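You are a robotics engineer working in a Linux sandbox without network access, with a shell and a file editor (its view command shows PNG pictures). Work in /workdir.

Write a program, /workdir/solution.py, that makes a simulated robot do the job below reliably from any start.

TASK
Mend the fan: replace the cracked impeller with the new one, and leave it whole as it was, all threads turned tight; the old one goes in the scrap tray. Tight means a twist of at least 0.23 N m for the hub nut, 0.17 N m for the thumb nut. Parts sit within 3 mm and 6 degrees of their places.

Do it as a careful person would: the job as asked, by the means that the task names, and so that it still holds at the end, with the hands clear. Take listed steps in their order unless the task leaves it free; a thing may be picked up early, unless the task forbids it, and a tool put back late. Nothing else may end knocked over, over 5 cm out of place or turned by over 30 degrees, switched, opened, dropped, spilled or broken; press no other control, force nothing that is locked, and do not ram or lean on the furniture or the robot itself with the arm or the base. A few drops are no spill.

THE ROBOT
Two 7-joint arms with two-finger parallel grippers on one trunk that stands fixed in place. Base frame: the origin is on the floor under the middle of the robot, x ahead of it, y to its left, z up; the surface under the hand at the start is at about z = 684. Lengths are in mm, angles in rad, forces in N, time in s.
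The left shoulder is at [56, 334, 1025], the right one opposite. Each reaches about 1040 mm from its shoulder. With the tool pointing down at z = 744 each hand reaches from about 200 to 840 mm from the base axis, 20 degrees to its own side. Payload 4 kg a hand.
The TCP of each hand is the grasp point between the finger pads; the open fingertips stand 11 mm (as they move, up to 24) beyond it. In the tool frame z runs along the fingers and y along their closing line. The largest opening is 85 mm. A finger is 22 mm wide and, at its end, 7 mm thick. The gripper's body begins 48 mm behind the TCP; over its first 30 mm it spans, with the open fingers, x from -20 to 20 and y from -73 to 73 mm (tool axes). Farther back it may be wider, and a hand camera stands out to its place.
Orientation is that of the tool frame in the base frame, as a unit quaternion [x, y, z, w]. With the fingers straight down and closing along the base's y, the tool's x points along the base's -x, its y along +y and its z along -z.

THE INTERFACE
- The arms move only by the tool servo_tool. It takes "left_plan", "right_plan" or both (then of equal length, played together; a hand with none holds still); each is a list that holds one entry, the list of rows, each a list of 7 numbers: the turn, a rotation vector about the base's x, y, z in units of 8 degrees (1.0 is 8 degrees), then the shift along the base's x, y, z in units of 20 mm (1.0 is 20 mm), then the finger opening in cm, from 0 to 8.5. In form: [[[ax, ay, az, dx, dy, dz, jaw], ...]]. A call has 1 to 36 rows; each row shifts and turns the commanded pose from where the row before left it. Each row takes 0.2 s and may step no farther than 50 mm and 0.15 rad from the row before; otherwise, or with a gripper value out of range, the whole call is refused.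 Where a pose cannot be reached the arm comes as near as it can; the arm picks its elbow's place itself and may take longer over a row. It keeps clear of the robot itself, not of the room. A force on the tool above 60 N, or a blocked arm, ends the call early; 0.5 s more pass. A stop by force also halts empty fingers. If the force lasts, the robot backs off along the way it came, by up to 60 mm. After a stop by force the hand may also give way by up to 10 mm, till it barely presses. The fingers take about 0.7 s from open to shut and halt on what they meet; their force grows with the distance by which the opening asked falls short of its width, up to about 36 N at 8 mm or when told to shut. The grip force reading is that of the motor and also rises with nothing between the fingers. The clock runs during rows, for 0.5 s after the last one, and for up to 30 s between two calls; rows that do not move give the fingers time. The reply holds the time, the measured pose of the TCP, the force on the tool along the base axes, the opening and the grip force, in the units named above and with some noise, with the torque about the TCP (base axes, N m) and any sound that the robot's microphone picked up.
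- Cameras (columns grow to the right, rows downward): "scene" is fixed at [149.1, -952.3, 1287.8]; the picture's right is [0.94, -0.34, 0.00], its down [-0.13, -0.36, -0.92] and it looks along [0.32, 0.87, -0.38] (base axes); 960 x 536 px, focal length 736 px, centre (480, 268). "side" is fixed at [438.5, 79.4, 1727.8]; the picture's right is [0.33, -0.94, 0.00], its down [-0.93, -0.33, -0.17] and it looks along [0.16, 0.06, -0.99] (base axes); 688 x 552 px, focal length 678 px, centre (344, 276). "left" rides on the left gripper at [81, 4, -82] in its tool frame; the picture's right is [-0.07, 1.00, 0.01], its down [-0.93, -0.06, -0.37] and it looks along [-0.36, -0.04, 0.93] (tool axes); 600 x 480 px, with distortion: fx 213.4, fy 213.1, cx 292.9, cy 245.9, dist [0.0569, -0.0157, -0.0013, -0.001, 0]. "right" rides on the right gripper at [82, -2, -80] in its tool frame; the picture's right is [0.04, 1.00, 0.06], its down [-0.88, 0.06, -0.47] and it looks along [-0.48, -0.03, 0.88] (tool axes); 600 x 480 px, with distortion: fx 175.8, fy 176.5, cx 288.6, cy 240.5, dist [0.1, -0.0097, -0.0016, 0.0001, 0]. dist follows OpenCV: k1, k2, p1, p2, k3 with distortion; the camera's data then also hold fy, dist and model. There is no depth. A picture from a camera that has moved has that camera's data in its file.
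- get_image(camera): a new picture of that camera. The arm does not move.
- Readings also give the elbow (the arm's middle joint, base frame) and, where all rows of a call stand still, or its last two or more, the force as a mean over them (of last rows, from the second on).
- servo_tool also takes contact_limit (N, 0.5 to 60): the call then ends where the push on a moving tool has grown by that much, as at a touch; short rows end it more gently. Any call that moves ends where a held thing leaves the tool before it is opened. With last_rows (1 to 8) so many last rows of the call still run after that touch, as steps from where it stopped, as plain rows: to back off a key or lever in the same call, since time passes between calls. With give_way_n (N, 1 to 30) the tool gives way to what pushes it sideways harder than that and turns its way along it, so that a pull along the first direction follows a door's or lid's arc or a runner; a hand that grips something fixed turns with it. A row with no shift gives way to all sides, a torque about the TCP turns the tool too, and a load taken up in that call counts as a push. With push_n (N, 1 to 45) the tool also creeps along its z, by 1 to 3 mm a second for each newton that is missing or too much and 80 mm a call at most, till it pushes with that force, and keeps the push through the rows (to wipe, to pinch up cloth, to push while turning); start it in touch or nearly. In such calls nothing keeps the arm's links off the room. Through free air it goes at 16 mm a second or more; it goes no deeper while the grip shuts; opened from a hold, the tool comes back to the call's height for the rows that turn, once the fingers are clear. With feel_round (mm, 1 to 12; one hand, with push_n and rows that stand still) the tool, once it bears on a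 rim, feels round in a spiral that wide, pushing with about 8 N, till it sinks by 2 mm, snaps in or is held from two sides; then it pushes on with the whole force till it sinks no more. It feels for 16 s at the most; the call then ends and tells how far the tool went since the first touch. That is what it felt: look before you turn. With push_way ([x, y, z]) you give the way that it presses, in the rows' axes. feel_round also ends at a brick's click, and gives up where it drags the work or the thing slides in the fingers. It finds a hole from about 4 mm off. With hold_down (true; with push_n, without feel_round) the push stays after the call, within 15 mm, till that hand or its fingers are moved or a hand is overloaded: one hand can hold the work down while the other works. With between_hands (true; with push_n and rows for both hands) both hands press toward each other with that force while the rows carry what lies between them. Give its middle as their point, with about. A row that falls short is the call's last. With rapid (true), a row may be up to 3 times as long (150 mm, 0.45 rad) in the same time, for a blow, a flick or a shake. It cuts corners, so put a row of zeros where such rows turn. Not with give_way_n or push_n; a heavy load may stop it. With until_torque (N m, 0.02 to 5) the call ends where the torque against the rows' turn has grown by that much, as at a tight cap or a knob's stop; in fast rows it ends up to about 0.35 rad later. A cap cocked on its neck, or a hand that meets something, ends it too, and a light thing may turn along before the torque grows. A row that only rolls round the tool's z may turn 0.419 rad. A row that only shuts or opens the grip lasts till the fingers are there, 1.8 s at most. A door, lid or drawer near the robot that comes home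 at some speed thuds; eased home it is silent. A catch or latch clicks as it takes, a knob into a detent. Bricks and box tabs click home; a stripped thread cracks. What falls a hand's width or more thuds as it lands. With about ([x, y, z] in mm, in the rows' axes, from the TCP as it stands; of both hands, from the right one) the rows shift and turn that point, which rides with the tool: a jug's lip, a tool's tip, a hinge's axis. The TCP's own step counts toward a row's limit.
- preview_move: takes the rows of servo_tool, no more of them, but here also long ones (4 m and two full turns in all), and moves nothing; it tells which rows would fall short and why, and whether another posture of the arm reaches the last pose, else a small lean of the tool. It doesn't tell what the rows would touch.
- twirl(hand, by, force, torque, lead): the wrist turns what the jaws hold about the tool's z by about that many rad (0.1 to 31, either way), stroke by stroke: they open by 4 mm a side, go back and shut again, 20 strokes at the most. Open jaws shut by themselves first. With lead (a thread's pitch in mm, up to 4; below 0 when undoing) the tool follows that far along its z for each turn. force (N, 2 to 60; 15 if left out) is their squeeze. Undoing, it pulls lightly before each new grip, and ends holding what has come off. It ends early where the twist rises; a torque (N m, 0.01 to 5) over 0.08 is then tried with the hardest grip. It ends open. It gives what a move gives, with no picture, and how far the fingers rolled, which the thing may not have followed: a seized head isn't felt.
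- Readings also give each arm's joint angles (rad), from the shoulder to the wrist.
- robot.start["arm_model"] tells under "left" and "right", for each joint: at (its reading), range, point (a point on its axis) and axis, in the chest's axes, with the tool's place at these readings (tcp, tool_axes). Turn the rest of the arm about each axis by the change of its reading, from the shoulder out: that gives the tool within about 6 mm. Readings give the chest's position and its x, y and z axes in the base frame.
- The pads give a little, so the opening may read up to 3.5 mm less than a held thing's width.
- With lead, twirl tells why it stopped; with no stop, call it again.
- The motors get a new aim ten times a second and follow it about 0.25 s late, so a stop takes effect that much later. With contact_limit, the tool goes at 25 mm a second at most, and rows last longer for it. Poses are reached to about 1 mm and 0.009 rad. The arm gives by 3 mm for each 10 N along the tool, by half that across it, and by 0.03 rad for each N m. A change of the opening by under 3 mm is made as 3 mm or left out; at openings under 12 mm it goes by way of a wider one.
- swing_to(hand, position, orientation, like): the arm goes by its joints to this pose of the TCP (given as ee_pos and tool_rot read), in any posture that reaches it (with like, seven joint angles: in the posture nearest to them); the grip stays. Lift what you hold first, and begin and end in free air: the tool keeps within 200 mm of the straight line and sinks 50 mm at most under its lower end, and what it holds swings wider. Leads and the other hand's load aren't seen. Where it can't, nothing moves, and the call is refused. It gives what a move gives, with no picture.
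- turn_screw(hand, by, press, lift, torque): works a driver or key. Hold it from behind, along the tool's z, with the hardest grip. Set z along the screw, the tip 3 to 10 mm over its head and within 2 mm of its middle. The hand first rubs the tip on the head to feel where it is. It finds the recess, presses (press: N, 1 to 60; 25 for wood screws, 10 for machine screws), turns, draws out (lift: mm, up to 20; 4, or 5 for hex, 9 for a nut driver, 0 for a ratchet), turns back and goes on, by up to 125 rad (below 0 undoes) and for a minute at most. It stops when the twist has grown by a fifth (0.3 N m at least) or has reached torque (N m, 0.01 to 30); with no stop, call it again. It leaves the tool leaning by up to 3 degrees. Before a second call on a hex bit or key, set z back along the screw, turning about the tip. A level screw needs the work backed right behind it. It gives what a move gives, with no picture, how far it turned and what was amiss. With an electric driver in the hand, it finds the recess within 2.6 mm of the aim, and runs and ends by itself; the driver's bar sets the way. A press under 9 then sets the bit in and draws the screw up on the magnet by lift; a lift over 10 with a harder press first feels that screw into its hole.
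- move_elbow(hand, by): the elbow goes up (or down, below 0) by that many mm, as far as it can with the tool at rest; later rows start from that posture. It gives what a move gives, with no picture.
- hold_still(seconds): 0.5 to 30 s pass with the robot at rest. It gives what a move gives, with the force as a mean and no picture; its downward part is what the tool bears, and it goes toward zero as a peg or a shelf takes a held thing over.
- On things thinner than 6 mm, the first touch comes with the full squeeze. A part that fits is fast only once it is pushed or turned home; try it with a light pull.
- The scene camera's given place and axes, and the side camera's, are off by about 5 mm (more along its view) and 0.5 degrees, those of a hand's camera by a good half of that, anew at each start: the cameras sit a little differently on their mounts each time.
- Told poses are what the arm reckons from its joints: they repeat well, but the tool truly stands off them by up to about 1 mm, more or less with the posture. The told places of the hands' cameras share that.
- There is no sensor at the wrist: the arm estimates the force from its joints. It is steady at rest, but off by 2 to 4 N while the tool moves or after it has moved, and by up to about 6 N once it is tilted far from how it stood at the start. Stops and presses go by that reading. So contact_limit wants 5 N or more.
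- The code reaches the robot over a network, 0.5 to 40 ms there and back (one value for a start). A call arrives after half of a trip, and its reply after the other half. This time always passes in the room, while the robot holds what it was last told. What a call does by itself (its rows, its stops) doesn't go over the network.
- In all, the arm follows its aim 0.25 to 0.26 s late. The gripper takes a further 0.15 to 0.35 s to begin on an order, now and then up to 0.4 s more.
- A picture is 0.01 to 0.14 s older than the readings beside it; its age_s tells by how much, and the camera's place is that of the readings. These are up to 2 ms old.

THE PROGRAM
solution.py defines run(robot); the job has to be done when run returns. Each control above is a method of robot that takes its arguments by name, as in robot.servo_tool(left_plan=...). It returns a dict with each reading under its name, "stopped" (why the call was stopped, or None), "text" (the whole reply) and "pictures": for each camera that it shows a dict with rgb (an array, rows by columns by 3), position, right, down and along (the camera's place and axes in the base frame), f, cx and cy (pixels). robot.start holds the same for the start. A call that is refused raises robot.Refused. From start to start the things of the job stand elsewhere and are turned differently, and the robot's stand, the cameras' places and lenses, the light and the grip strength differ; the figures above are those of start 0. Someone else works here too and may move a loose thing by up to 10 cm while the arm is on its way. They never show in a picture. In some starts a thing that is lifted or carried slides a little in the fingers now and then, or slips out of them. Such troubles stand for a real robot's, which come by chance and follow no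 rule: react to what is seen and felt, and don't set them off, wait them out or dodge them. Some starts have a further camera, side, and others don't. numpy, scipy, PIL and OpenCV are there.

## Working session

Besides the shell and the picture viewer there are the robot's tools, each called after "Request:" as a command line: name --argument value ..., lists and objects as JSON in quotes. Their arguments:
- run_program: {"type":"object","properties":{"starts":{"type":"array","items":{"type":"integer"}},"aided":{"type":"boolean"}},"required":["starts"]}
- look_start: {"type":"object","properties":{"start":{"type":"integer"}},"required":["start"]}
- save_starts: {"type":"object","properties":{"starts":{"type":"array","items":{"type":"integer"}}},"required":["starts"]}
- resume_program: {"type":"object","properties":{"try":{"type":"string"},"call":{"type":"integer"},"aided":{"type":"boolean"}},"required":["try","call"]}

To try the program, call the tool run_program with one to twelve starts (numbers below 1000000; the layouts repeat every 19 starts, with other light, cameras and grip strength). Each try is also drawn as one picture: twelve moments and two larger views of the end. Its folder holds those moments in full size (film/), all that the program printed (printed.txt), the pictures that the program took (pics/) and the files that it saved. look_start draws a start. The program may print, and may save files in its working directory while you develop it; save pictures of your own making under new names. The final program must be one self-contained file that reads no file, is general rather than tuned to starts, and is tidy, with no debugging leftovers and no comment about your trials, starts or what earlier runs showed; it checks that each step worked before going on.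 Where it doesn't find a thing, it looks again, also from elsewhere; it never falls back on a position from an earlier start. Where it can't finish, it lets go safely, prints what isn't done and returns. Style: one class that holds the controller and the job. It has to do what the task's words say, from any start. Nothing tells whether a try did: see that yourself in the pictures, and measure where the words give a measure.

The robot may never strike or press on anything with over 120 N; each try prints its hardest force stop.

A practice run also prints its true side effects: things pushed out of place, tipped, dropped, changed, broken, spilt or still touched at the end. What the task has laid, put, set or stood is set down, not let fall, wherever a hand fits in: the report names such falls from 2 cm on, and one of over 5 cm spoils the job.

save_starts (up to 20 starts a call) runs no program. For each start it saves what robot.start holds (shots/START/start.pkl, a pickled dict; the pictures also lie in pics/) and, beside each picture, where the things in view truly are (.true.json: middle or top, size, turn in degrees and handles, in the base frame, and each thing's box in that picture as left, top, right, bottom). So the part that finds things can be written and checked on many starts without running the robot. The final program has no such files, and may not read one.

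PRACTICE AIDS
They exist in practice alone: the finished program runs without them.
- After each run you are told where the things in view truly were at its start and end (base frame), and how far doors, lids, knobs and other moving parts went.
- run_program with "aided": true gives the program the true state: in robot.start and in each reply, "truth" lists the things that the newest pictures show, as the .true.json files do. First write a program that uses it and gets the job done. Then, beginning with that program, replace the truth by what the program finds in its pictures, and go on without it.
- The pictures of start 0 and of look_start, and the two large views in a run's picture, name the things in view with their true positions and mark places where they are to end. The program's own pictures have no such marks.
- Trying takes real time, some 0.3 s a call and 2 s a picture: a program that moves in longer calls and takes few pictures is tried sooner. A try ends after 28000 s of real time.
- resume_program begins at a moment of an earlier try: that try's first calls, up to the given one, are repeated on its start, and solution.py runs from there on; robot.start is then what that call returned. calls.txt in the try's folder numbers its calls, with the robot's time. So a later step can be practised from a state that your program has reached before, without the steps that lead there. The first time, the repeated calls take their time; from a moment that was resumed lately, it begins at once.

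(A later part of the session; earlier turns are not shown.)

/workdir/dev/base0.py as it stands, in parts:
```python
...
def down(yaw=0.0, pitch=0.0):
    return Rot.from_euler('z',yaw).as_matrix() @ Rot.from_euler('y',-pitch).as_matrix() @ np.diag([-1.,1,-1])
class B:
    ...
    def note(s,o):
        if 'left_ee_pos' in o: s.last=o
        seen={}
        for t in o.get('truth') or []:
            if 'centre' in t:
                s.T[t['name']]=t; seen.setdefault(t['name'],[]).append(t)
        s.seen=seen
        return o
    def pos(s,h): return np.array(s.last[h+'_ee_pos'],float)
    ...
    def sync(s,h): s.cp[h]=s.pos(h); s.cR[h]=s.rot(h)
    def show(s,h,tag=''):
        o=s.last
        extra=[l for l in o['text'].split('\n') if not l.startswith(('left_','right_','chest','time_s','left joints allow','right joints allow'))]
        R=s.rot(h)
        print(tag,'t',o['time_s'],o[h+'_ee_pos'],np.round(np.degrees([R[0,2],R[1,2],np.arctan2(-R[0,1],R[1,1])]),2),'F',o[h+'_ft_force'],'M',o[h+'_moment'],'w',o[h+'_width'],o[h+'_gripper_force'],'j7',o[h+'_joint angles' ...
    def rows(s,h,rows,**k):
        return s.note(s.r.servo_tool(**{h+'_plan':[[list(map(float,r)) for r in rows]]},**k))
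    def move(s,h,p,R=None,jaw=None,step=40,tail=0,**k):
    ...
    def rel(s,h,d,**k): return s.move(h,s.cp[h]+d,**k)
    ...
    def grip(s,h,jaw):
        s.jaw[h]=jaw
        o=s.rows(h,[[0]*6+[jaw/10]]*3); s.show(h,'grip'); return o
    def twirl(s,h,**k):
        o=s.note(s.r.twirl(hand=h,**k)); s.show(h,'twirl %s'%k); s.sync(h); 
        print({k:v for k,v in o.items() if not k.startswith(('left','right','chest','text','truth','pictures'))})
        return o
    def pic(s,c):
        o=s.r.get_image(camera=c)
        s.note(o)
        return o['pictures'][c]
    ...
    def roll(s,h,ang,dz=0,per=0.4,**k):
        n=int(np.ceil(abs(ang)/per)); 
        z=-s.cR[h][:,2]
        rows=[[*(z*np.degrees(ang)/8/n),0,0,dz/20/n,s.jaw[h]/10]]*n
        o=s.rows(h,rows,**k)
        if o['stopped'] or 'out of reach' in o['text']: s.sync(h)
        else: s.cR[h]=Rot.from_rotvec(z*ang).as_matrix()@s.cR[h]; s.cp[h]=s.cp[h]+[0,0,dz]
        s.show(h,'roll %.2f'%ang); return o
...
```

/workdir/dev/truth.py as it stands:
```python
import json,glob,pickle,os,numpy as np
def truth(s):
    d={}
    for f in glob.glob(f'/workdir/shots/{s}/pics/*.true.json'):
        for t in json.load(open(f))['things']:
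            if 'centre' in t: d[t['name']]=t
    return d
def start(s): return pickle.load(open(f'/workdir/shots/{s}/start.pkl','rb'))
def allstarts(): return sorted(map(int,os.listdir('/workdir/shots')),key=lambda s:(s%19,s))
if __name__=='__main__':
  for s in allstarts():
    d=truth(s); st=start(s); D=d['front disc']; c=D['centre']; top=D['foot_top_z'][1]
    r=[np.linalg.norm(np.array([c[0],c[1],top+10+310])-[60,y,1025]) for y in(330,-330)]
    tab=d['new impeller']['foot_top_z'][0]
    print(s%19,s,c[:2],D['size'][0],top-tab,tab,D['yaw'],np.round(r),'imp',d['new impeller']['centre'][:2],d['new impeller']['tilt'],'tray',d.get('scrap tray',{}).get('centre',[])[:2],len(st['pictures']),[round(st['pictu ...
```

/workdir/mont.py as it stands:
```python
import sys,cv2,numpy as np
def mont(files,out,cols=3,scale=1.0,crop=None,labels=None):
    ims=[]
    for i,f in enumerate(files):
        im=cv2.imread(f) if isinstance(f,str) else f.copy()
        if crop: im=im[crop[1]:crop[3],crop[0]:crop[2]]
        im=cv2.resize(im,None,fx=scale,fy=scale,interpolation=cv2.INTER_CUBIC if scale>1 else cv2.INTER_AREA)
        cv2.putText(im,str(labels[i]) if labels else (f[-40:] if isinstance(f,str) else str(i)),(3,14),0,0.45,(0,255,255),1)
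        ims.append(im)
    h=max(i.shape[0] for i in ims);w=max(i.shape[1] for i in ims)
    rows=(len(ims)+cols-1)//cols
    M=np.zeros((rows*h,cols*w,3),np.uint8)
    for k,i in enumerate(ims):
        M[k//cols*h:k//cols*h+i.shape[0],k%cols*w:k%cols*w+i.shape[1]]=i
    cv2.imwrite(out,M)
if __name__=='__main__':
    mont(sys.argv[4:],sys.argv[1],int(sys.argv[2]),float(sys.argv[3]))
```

```bash
cd /workdir; grep -m3 -o "stopped in.*" runs/009_start8/printed.txt | cut -c1-250;  grep -o "blocked.*" runs/009_start8/printed.txt | head -2 | cut -c1-250; cat > /tmp/a.py <<'E'
import sys; sys.path.insert(0,'dev')
from truth import *
R={}
for s in range(19):
    d=truth(s); D=d['front disc']['size'][0]; tab=d['new impeller']['foot_top_z'][0]; H=d['front disc']['foot_top_z'][1]-tab
    for n,t in d.items():
        R.setdefault(n,[]).append([t['size'][0]/D*150,t['size'][1]/D*150,t['size'][2]/H*125,(t['foot_top_z'][0]-tab)/H*125,(t['foot_top_z'][1]-tab)/H*125])
for n,r in R.items(): print(n,np.round(np.mean(r,0),2),np.round(np.std(r,0),2))
st=start(2); print({k:v for k,v in st['pictures']['left'].items() if k!='rgb'})
from scipy.spatial.transform import Rotation as Rot
A=[]
for s in allstarts():
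    st=start(s)
    for h in('left','right'):
        p=st['pictures'][h]; Rm=Rot.from_quat(st[h+'_tool_rot']).as_matrix()
        A.append([*Rm.T@(p['position']-np.array(st[h+'_ee_pos'])),*Rm.T@p['along'],*Rm.T@p['right'],p['f'],*p.get('dist',[0]*5)[:2],st[h+'_ee_pos'][2]-truth(s)['new impeller']['foot_top_z'][0],abs(st[h+'_joint angles'][6]),*p['rgb'].shape[:2]])
        if p.get('model')!='radial': print(s,h,p.get('model'))
np.set_printoptions(suppress=True,precision=2,linewidth=200); print(np.min(A,0)); print(np.max(A,0))
E
python3 /tmp/a.py; python3 mont.py v/a.png 6 0.55 shots/{3,4,7,9,10,12,13,15,16,18,80,37}/pics/000_{left,right}.png
```

```text
stopped in row 7 (right hand): the force on the tool changed by as much as was asked; the commanded pose now lies on the row's line, as far along as the tool got"]
stopped in row 4 (right hand): the arm was blocked (hand on something outside); the commanded pose is now the measured one']
stopped in row 2 (right hand): the arm was blocked (hand on something outside); the commanded pose is now the measured one']
blocked (hand on something outside); the commanded pose is now the measured one']
blocked (hand on something outside); the commanded pose is now the measured one']
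new impeller [85.45 83.33 23.63  0.   23.72] [0.38 0.41 0.33 0.   0.37]
finger guard [153.62  99.31  36.52  61.97  98.52] [0.43 0.27 0.32 0.25 0.37]
thumb nut [21.1  21.1  13.75 65.52 79.12] [0.32 0.32 0.27 0.41 0.27]
front disc [150.   150.    77.45  47.61 125.  ] [0.   0.   0.44 0.29 0.  ]
cracked impeller [85.45 83.33 23.63 41.14 64.81] [0.38 0.41 0.33 0.29 0.42]
scrap tray [127.98 114.23  27.37   0.    27.42] [0.4  0.36 0.27 0.   0.29]
hub nut [22.86 22.86 14.98 64.88 79.94] [0.22 0.22 0.28 0.38 0.33]
leaflet [412.94 186.77 240.22   0.   239.98] [9.04 9.68 2.64 0.   2.38]
{'position': array([ 275.8,  120.2, 1272.4]), 'right': array([0.0896, 0.995 , 0.0459]), 'down': array([ 0.8935, -0.1006,  0.4377]), 'along': array([ 0.4401,  0.0018, -0.898 ]), 'f': 202.7, 'cx': 290.3, 'cy': 236.1, 'fy': 202.7, 'dist': array([ 0.0806, -0.0222,  0.0004,  0.0007,  0.    ]), 'model': 'radial', 'age_s': 0.028}
[ 74.6   -7.46 -86.8   -0.51  -0.07   0.86  -0.09   0.99  -0.1  160.1    0.04  -0.05 291.7    2.19 480.   600.  ]
[ 88.     5.63 -79.46  -0.35   0.07   0.94   0.11   1.     0.1  276.3    0.1    0.01 430.2    2.97 480.   600.  ]
```

View /workdir/v/a.png

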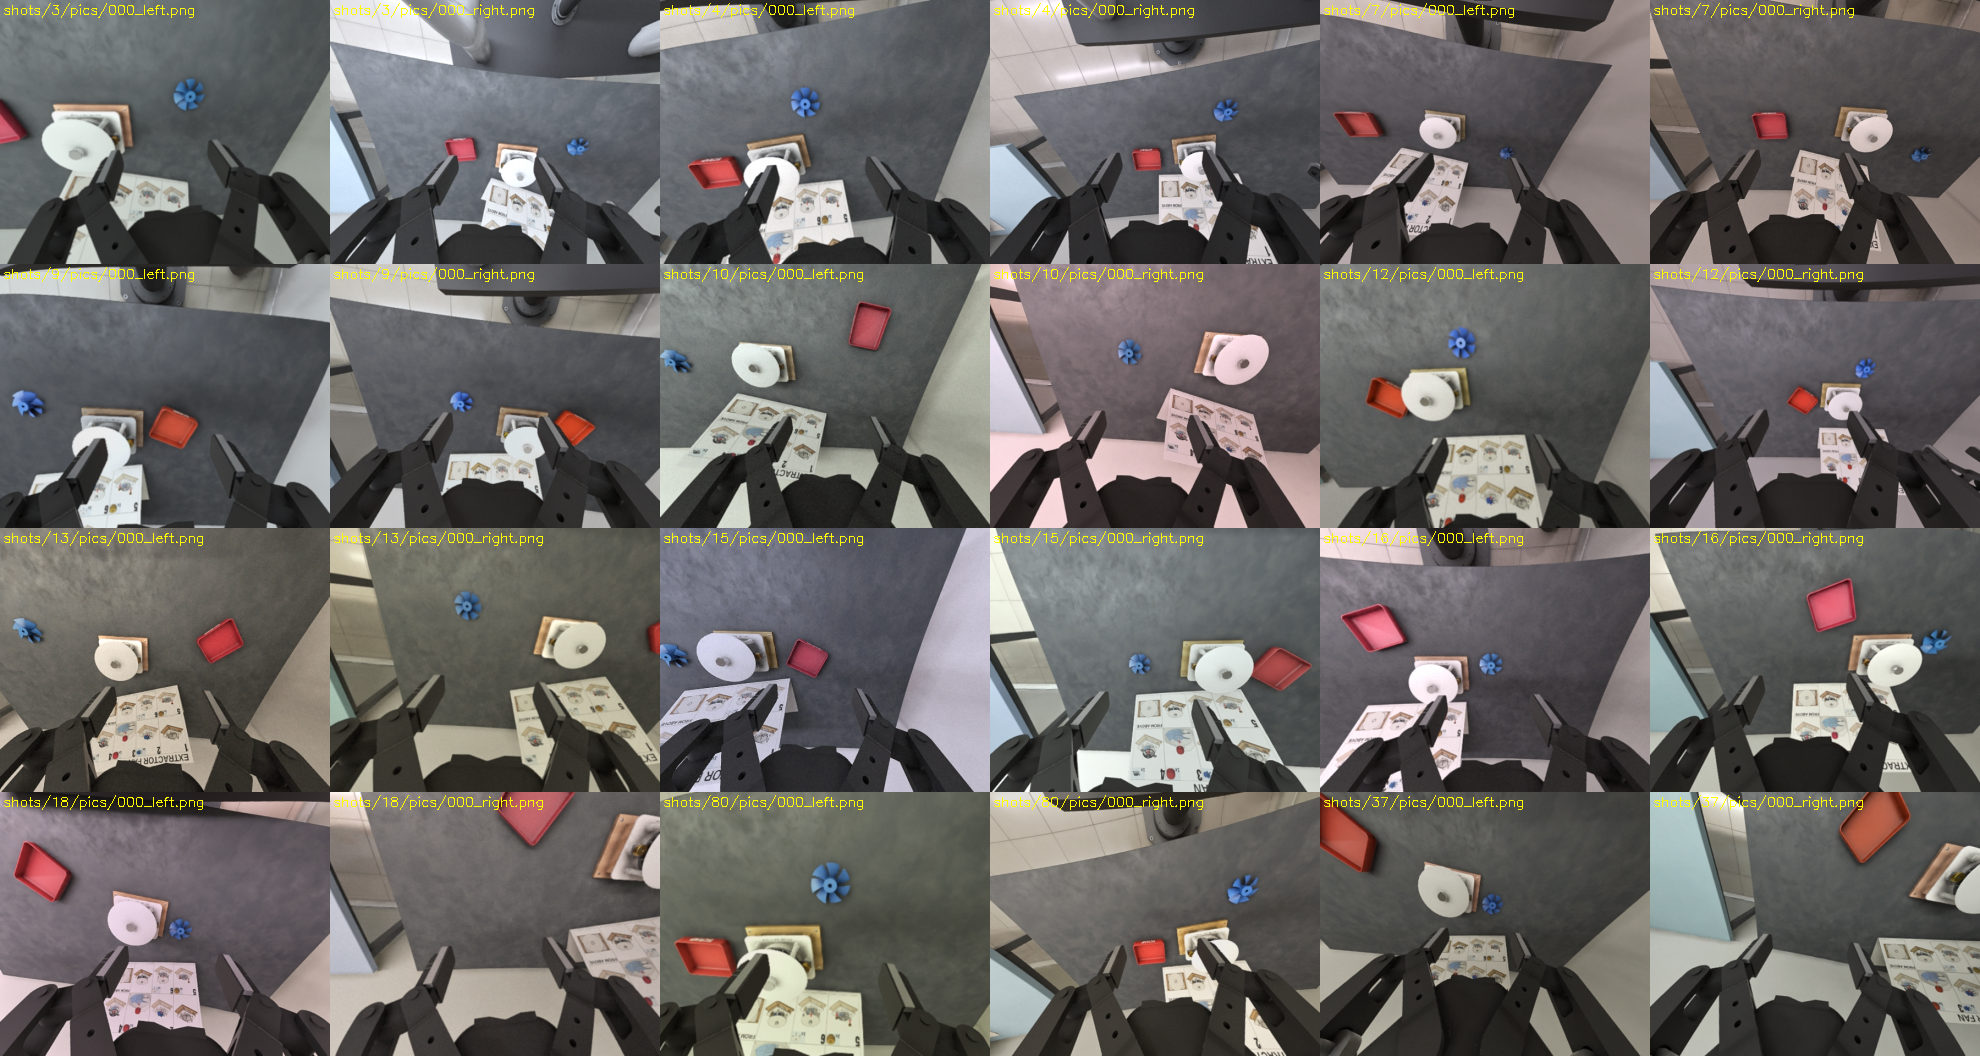

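```bash
cd /workdir; cat > dev/vk.py <<'E'
"""measuring kit (development only)"""
import numpy as np, cv2, json, pickle
from types import SimpleNamespace as NS
from scipy.spatial.transform import Rotation as Rot
from scipy.optimize import least_squares
from scipy.ndimage import map_coordinates, gaussian_filter1d
np.set_printoptions(suppress=True,precision=2,linewidth=200)
def mount(s,h):
    st=pickle.load(open(f'/workdir/shots/{s}/start.pkl','rb')); p=st['pictures'][h]
    Rt=Rot.from_quat(st[h+'_tool_rot']).as_matrix(); C=np.array([p['right'],p['down'],p['along']]).T
    return Rt.T@(p['position']-np.array(st[h+'_ee_pos'])),Rt.T@C
def load(f,m):
    j=json.load(open(f[:-4]+'.json')); im=cv2.imread(f)[:,:,::-1].astype(np.float32)
    C=np.array([j['right'],j['down'],j['along']]).T; Rt=C@m[1].T
    g=np.median((im/(im.mean(2,keepdims=True)+1))[:240].reshape(-1,3),0); im=im/g
    return NS(img=im,grey=im.mean(2),C=C,pos=np.array(j['position']),Rt=Rt,tcp=np.array(j['position'])-Rt@m[0],j=j,cal=np.zeros(6),f=f)
def eye(v): return v.pos+v.Rt@v.cal[:3], Rot.from_rotvec(v.Rt@v.cal[3:]*1e-2).as_matrix()@v.C
def proj(v,P):
    p,C=eye(v); q=(P-p)@C; z=np.maximum(q[...,2],1); x,y=q[...,0]/z,q[...,1]/z
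    k1,k2,p1,p2,k3=v.j['dist']; r=x*x+y*y; bad=r>2.2; g=1+r*(k1+r*k2)
    u=np.stack([v.j['f']*(x*g+2*p1*x*y+p2*(r+2*x*x))+v.j['cx'],v.j['fy']*(y*g+p1*(r+2*y*y)+2*p2*x*y)+v.j['cy']],-1)
    u[bad]=-99; return u
def vis(v,P):
    e=(eye(v)[0]-v.tcp)@v.Rt; q=(P-v.tcp)@v.Rt; d=q-e
    t=(28-e[2])/d[:,2]; x=e[0]+t*d[:,0]; u=proj(v,P)
    return (x>15)&(u[:,0]>6)&(u[:,0]<594)&(u[:,1]>6)&(u[:,1]<474)
def ortho(v,c,z,half,res,yaw=0):
    a=np.arange(-half,half+1e-6,res); X,Y=np.meshgrid(a,a); cs,sn=np.cos(yaw),np.sin(yaw)
    P=np.stack([c[0]+cs*X+sn*Y,c[1]+sn*X-cs*Y,0*X+z],-1); u=proj(v,P).astype(np.float32)
    return cv2.remap(v.img,u[...,0],u[...,1],cv2.INTER_CUBIC).clip(0,255)[:,:,::-1].astype(np.uint8).copy()
def circle(c,r,n=48,pol=1):
    a=np.arange(n)*2*np.pi/n; N=np.stack([np.cos(a),np.sin(a),0*a],1); return np.array(c)+r*N,N*pol
def fit(views,model,x0,cal=False,ranges=(8,4,2.5),chan=lambda v:v.grey,thr=3):
    x=np.r_[x0,views[0].cal] if cal else np.array(x0,float); n=len(x0)
    def setc(x):
        if cal:
            for v in views: v.cal=x[n:]
    for rg in ranges:
        obs=[]
        for v in views:
            P,N=model(x[:n]); u=proj(v,P); T=np.cross([0,0,1],N); t=proj(v,P+.3*T)-u; nn=np.stack([t[:,1],-t[:,0]],1); nn/=np.linalg.norm(nn,axis=1)[:,None]+1e-9
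            nn*=np.sign(((proj(v,P+.3*N)-u)*nn).sum(1))[:,None]
            s=np.arange(-rg-2,rg+2.01,.25); S=u[:,None]+s[None,:,None]*nn[:,None]
            pr=map_coordinates(chan(v),[S[...,1],S[...,0]],order=1,mode='nearest'); g=-gaussian_filter1d(pr,3,axis=1,order=1)*4
            k=np.argmax(np.where(abs(s)<=rg,g,-1e9),1); i=np.arange(len(k)); a,b,c=g[i,k-1],g[i,k],g[i,k+1]
            ok=vis(v,P)&(b>thr)&(b>=a)&(b>=c); d=s[k]+.25*.5*(a-c)/np.minimum(a-2*b+c,-1e-9)
            obs.append((ok,(u+d[:,None]*nn)[ok],nn[ok]))
        def res(x):
            setc(x); P,_=model(x[:n])
            r=[((proj(v,P[ok])-e)*nn).sum(1) for v,(ok,e,nn) in zip(views,obs)]
            if cal: r.append(x[n:]/[3,3,3,.5,.5,.5]*.5)
            return np.concatenate(r)
        o=least_squares(res,x,loss='cauchy',f_scale=max(.3,rg/8)); x=o.x; setc(x)
    r=res(x); print('   n',len(r),'med',np.median(abs(r)).round(3),'inl',(abs(r)<.7).mean().round(2),end=' ')
    return x
E
cat > /tmp/a.py <<'E'
import sys; sys.path[:0]=['dev','.']
from vk import *
from mont import mont
m=mount(2,'left')
L=lambda r,ns:[load(f'runs/{r}_start2/pics/{n:03d}_left.png',m) for n in ns]
S=167/150; V=137/125; T=826
def nom(r,z): return 'nominal r %.2f z %.2f'%(r/S,(z-T)/V)
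guarded=L('003',[49,51,91,93,101]); bare=L('006',[199,201,240,250,276,278,281,164,176]); disc=L('002',[2,4,11,13,18,23])
def plate(x):
    cx,cy,z,yaw,a,b=x; t=np.linspace(-.8,.8,24); o=np.ones(24)
    p=np.r_[np.c_[a*o,b*t],np.c_[-a*o,b*t],np.c_[a*t,b*o],np.c_[a*t,-b*o]]; n=np.repeat([[1,0],[-1,0],[0,1],[0,-1]],24,0)
    R=np.array([[np.cos(yaw),np.sin(yaw)],[-np.sin(yaw),np.cos(yaw)]])
    return np.c_[p@R+[cx,cy],z+0*p[:,0]],np.c_[n@R,0*p[:,0]]
x=fit(guarded+bare,plate,[537,30,878,np.radians(-87),82,78],ranges=(15,8,4)); print(x)
x=fit(guarded+bare,plate,x,cal=True); print(x,np.degrees(x[3]),x[4:6]/S,(x[2]-T)/V); cal=x[6:]; yaw=x[3]; c=x[:2]
for v in disc: v.cal=cal
C=lambda pol:(lambda x:circle(x[:3],x[3],pol=pol))
x=fit(disc,C(1),[537,30,942,83.5]); print('disc',x,nom(x[3],x[2]))
x=fit(disc,C(1),x,cal=True); print('disc+cal',x,nom(x[3],x[2]))
for v in disc: v.cal=cal
pickle.dump((cal,yaw,c),open('/tmp/cal2.pkl','wb'))
ims=[ortho(guarded[1],c,913,90,.3,yaw+np.pi),ortho(bare[3],c,894,90,.3,yaw+np.pi),ortho(disc[1],c,963,90,.3,yaw+np.pi)]
g=L('006',[193,196])
for v in g: v.cal=cal
ims.append(ortho(g[0],(371,-81),830,90,.3,yaw+np.pi))
def vert(v,c,z,half,res,yaw):
    a=np.arange(-half,half+1e-6,res); X,Y=np.meshgrid(a,a)
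    u=proj(v,np.stack([c[0]+np.cos(yaw)*X,c[1]+np.sin(yaw)*X,z-Y],-1)).astype(np.float32)
    return cv2.remap(v.img,u[...,0],u[...,1],cv2.INTER_CUBIC).clip(0,255)[:,:,::-1].astype(np.uint8).copy()
ims+=[vert(g[1],(371,-81),826,90,.3,yaw),vert(disc[3],c,926,90,.3,yaw)]
for im in ims:
    for k in range(-8,9):
        for l in range(-8,9): cv2.circle(im,(int(round(300+k*33.33)),int(round(300+l*33.33))),1,(0,0,255) if k*l==0 else (0,255,0),-1)
mont(ims,'v/a.png',3)
E
python3 /tmp/a.py
```

```text
   n 811 med 0.565 inl 0.55 [538.28  28.96 875.78  -1.52  89.74  77.83]
   n 834 med 0.203 inl 0.8 [537.06  30.82 876.41  -1.52  87.82  75.5   -0.72   1.4    2.99  -0.16   0.13  -0.19] -87.22116983446219 [78.88 67.81] 45.99598592711358
   n 189 med 0.415 inl 0.7 disc [536.74  30.63 938.    83.3 ] nominal r 74.82 z 102.19
   n 190 med 0.281 inl 0.77 disc+cal [536.97  30.54 938.56  82.54  -2.57   2.18   3.39   0.15   0.66   0.07] nominal r 74.14 z 102.70
```

View /workdir/v/a.png

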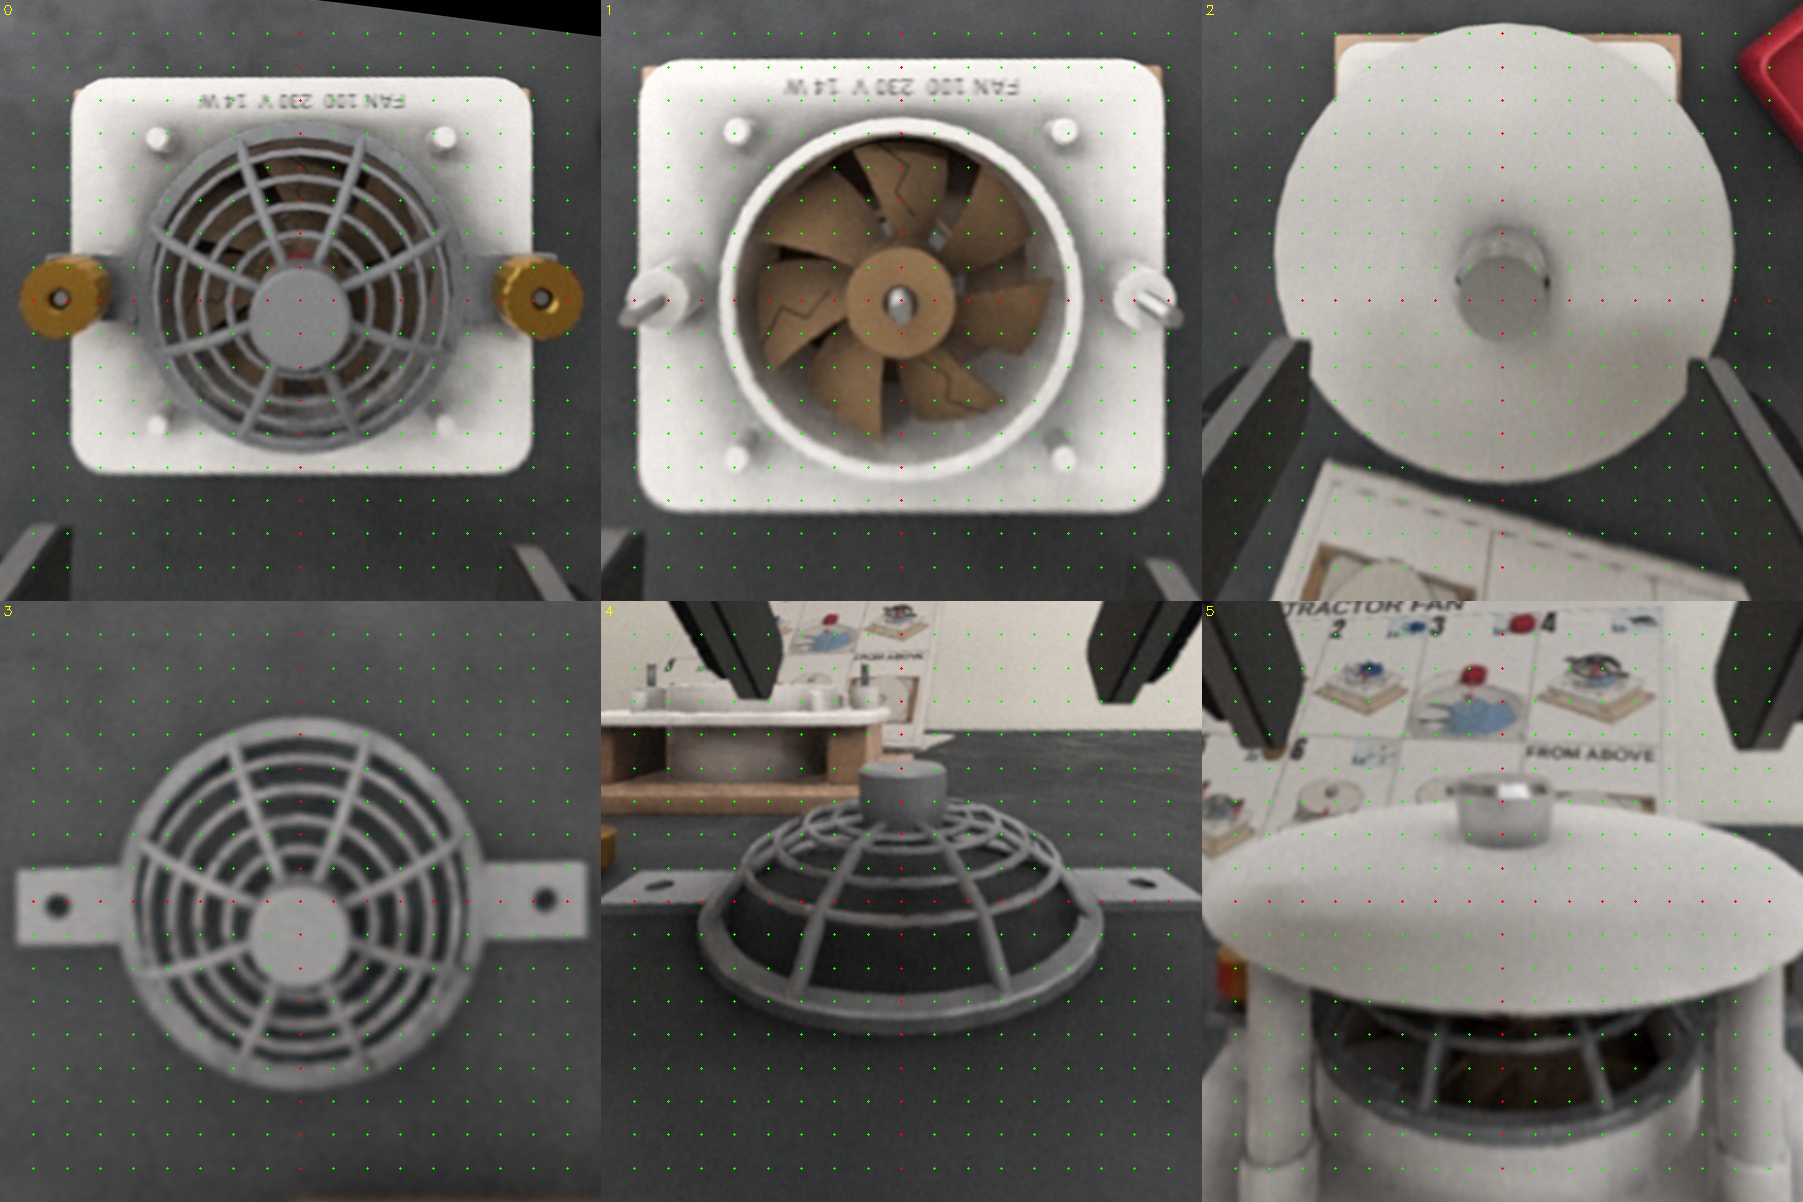

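```bash
cd /workdir; cat > /tmp/a.py <<'E'
import sys; sys.path[:0]=['dev','.']
from vk import *
from mont import mont
m=mount(2,'left'); cal,yaw,c=pickle.load(open('/tmp/cal2.pkl','rb')); cal[2]-=1.6
def L(r,ns):
    vs=[load(f'runs/{r}_start2/pics/{n:03d}_left.png',m) for n in ns]
    for v in vs: v.cal=cal
    return vs
S=167/150; V=137/125; T=826
def nom(r,z): return 'nominal r %.2f z %.2f'%(r/S,(z-T)/V)
guarded=L('003',[49,51,91,93,98,101]); bare=L('006',[199,201,240,250,276,278,281])
C=lambda pol:(lambda x:circle(x[:3],x[3],pol=pol))
for v in guarded: v.rid=cv2.GaussianBlur(v.grey,(0,0),1)-cv2.GaussianBlur(v.grey,(0,0),3)
rs=np.arange(14,57,.5); zs=np.arange(894,926,.5); Sx=np.zeros((len(rs),len(zs)))
for i,r in enumerate(rs):
  for j,z in enumerate(zs):
    P,_=circle([*c,z],r)
    for v in guarded:
        u=proj(v,P)[vis(v,P)]; Sx[i,j]+=map_coordinates(v.rid,[u[:,1],u[:,0]],order=1).clip(-8,8).sum()/48/6
from scipy.ndimage import maximum_filter
for i,j in zip(*np.nonzero((Sx==maximum_filter(Sx,11))&(Sx>2.5))): print('ring',rs[i],zs[j],Sx[i,j].round(1),nom(rs[i],zs[j]))
yel=lambda v:v.img[...,0]-v.img[...,2]; red=lambda v:v.img[...,0]-v.img[...,1]
for p in ((533,103),(540,-44)):
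    x=fit(guarded[:2]+(guarded[2:5] if p[1]>0 else []),C(1),[*p,913,11.7],chan=yel,ranges=(4,2)); print('nut',x,nom(x[3],x[2]))
x=fit(guarded[:5],C(1),[*c,934,13.2],ranges=(4,2)); print('gknob',x,nom(x[3],x[2]))
x=fit(bare,C(1),[*c,894,54.5],ranges=(4,2)); print('duct out',x,nom(x[3],x[2]))
x=fit(bare,C(-1),[*c,894,50],ranges=(4,2)); print('duct in',x,nom(x[3],x[2]))
x=fit(bare[:2],C(1),[*c,908,12.7],chan=red,ranges=(4,2)); print('hubnut',x,nom(x[3],x[2]))
x=fit(L('006',[250,252]),C(1),[*c,897,16],ranges=(4,2),thr=1); print('hub',x,nom(x[3],x[2]))
disc=L('002',[2,4,23,25])
x=fit(disc,C(1),[*c,940,83]); print('disc',x,nom(x[3],x[2]))
mr=mount(2,'right'); r=[load(f'runs/006_start2/pics/{n}_right.png',mr) for n in (284,286,289)]
blue=lambda v:v.img[...,2]-v.img[...,0]
x=fit(r,C(-1),[421,-267,852,4.3],ranges=(8,4,2)); print('bore',x,nom(x[3],x[2]))
def vert(v,c,z,half,res,yaw):
    a=np.arange(-half,half+1e-6,res); X,Y=np.meshgrid(a,a)
    u=proj(v,np.stack([c[0]+np.cos(yaw)*X,c[1]+np.sin(yaw)*X,z-Y],-1)).astype(np.float32)
    return cv2.remap(v.img,u[...,0],u[...,1],cv2.INTER_CUBIC).clip(0,255)[:,:,::-1].astype(np.uint8).copy()
import glob
ims=[vert(r[2],x[:2],846,50,.25,1.57),ortho(L('006',[248])[0],(338,168),836,50,.25)]
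fs=sorted(glob.glob('runs/008_start2/pics/*left.png')); print([f[-12:-9] for f in fs])
for f in [fs[1],fs[7],fs[11]]+['runs/006_start2/pics/272_left.png']+sorted(glob.glob('runs/008_start2/pics/*right.png'))[1:4:2]: ims.append(cv2.resize(cv2.imread(f)[150:350,190:390],None,fx=2,fy=2,interpolation=cv2.INTER_CUBIC))
mont(ims,'v/a.png',4)
E
python3 /tmp/a.py
```

```text
ring 14.0 919.0 3.5 nominal r 12.57 z 84.85
ring 20.5 920.0 6.0 nominal r 18.41 z 85.77
ring 28.5 919.0 6.6 nominal r 25.60 z 84.85
ring 36.5 915.5 6.5 nominal r 32.78 z 81.66
ring 45.0 910.5 5.6 nominal r 40.42 z 77.10
   n 111 med 0.231 inl 0.76 nut [533.38 104.26 912.66  12.21] nominal r 10.97 z 79.07
   n 84 med 0.238 inl 0.82 nut [540.68 -42.67 912.29  11.95] nominal r 10.74 z 78.73
   n 235 med 0.262 inl 0.84 gknob [536.76  30.78 933.42  13.32] nominal r 11.97 z 98.01
   n 228 med 0.278 inl 0.84 duct out [536.76  30.65 895.1   54.7 ] nominal r 49.13 z 63.05
   n 246 med 0.25 inl 0.89 duct in [536.68  30.53 895.1   49.98] nominal r 44.89 z 63.04
   n 57 med 0.176 inl 0.93 hubnut [535.52  30.67 911.    12.64] nominal r 11.35 z 77.55
   n 65 med 0.149 inl 0.98 hub [536.63  30.57 898.9   16.13] nominal r 14.48 z 66.52
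   n 80 med 0.287 inl 0.76 disc [536.93  30.98 938.69  83.47] nominal r 74.97 z 102.82
   n 144 med 0.343 inl 0.83 bore [ 418.64 -266.65  849.39    4.36] nominal r 3.92 z 21.34
['327', '334', '337', '364', '366', '368', '373', '380', '382', '411', '413', '420', '423', '450', '458', '460', '476', '478', '483', '490', '492', '528']
```

View /workdir/v/a.png

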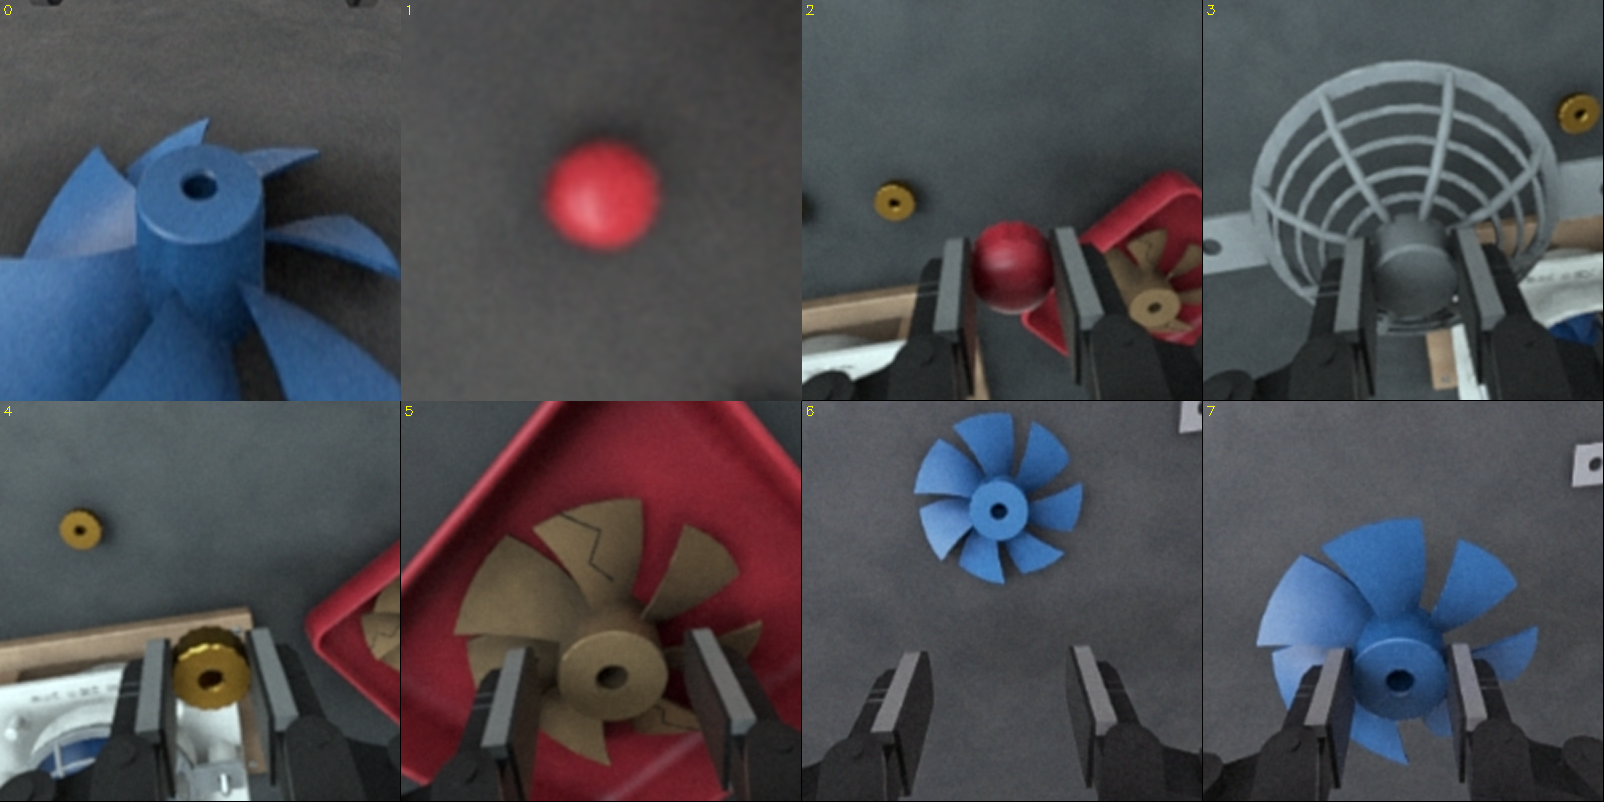

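```bash
cd /workdir
cat dev/base0.py - > solution.py <<'E'
def run(robot):
    b=B(robot); b.show=(lambda f:(lambda h,tag='':f(h,tag) if tag.startswith(('twirl','X')) or b.last['stopped'] or 'heard' in b.last['text'] or 'reach' in b.last['text'] else 0))(b.show)
    D=b.T['front disc']; c=np.array(D['centre']); top=D['foot_top_z'][1]; tab=b.T['new impeller']['foot_top_z'][0]
    v=(top-tab)/125
    h,g=('left','right') if c[1]>0 else ('right','left'); sg=1 if h=='left' else -1
    b.move(g,[260,-sg*520,1100],down())
    like=list(b.last[h+'_joint angles']); like[0]=0.2; like[2]=like[4]=like[6]=0
    b.note(robot.swing_to(hand=h,position=[480,sg*250,top+200],orientation=list(Rot.from_matrix(down(np.pi)).as_quat()),like=like)); b.sync(h); b.show(h,'X swing'); print(b.last[h+'_joint angles'])
    R=down(np.pi)
    b.move(h,[c[0],c[1],top+60],R,jaw=45); b.move(h,[c[0],c[1],top+11]); b.grip(h,0)
    b.rel(h,[0,0,30],step=2); b.rel(h,[0,0,70])
    b.move(h,[330,sg*200,top+100]); b.move(h,[330,sg*200,tab+77.5*v+20]); b.rel(h,[0,0,-20],contact_limit=6,step=2); b.grip(h,50); b.move(h,[330,sg*200,top+100])
    try: b.rows(h,[[0,0,2.8,1,0,0,5],[0,0,-2.8,-1,0,0,5]]); print('roll+shift ok')
    except robot.Refused as e: print('refused',e)
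    b.move(h,[c[0],c[1],top+60],jaw=32); b.pic(h)
    N=b.seen['thumb nut']; w=N[0]['size'][0]
    def steps(n,d):
        out=[]
        for i in range(n):
            o=b.roll(h,d); out.append(o[h+'_moment'][2])
        print('STEPS',out)
    def sweep(n,d,p):
        out=[]
        for i in range(n):
            o=b.roll(h,d); out.append('%d:%.1f/%.1f/%.0f'%(np.degrees(b.yaw(h)),b.pos(h)[1]-p[1],b.pos(h)[2]-p[2],o[h+'_ft_force'][1]))
        print('SWEEP',b.last[h+'_width'],' '.join(out))
    def nut(k):
        b.pic(h); t=min(b.seen['thumb nut'],key=lambda t:abs(t['centre'][1]-N[k]['centre'][1])); print('NUT',t['yaw'],'hand',round(np.degrees(b.yaw(h))),b.last[h+'_gripper_force'])
    for k in (0,1):
        p=[*N[k]['centre'][:2],tab+70*v+24]
        b.move(h,[p[0],p[1],p[2]+40],jaw=w+6); b.move(h,[p[0],p[1],p[2]+40],R); b.move(h,p)
        if k==0:
            sweep(14,0.2,p); b.grip(h,w+11.5); sweep(14,-0.2,p)
        b.grip(h,0); nut(k)
        if k==0:
            sweep(14,0.2,p); nut(k)
            b.twirl(h,by=0.6,lead=1.1,force=20,torque=0.27); nut(k)
            b.twirl(h,by=6,lead=1.1,force=20,torque=0.27); nut(k)
            b.twirl(h,by=0.6,lead=1.1,force=20,torque=0.27); nut(k)
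        else:
            b.roll(h,2); b.grip(h,w+6); b.grip(h,w-2); nut(k); b.roll(h,-3.5,until_torque=0.3); nut(k)
            b.grip(h,w+6); b.move(h,p,down(np.pi+1)); b.grip(h,0)
            for j in range(4):
                steps(8,-0.05); nut(k)
        b.grip(h,w+6); b.rel(h,[0,0,50])
E
```

```text
(no output)
```

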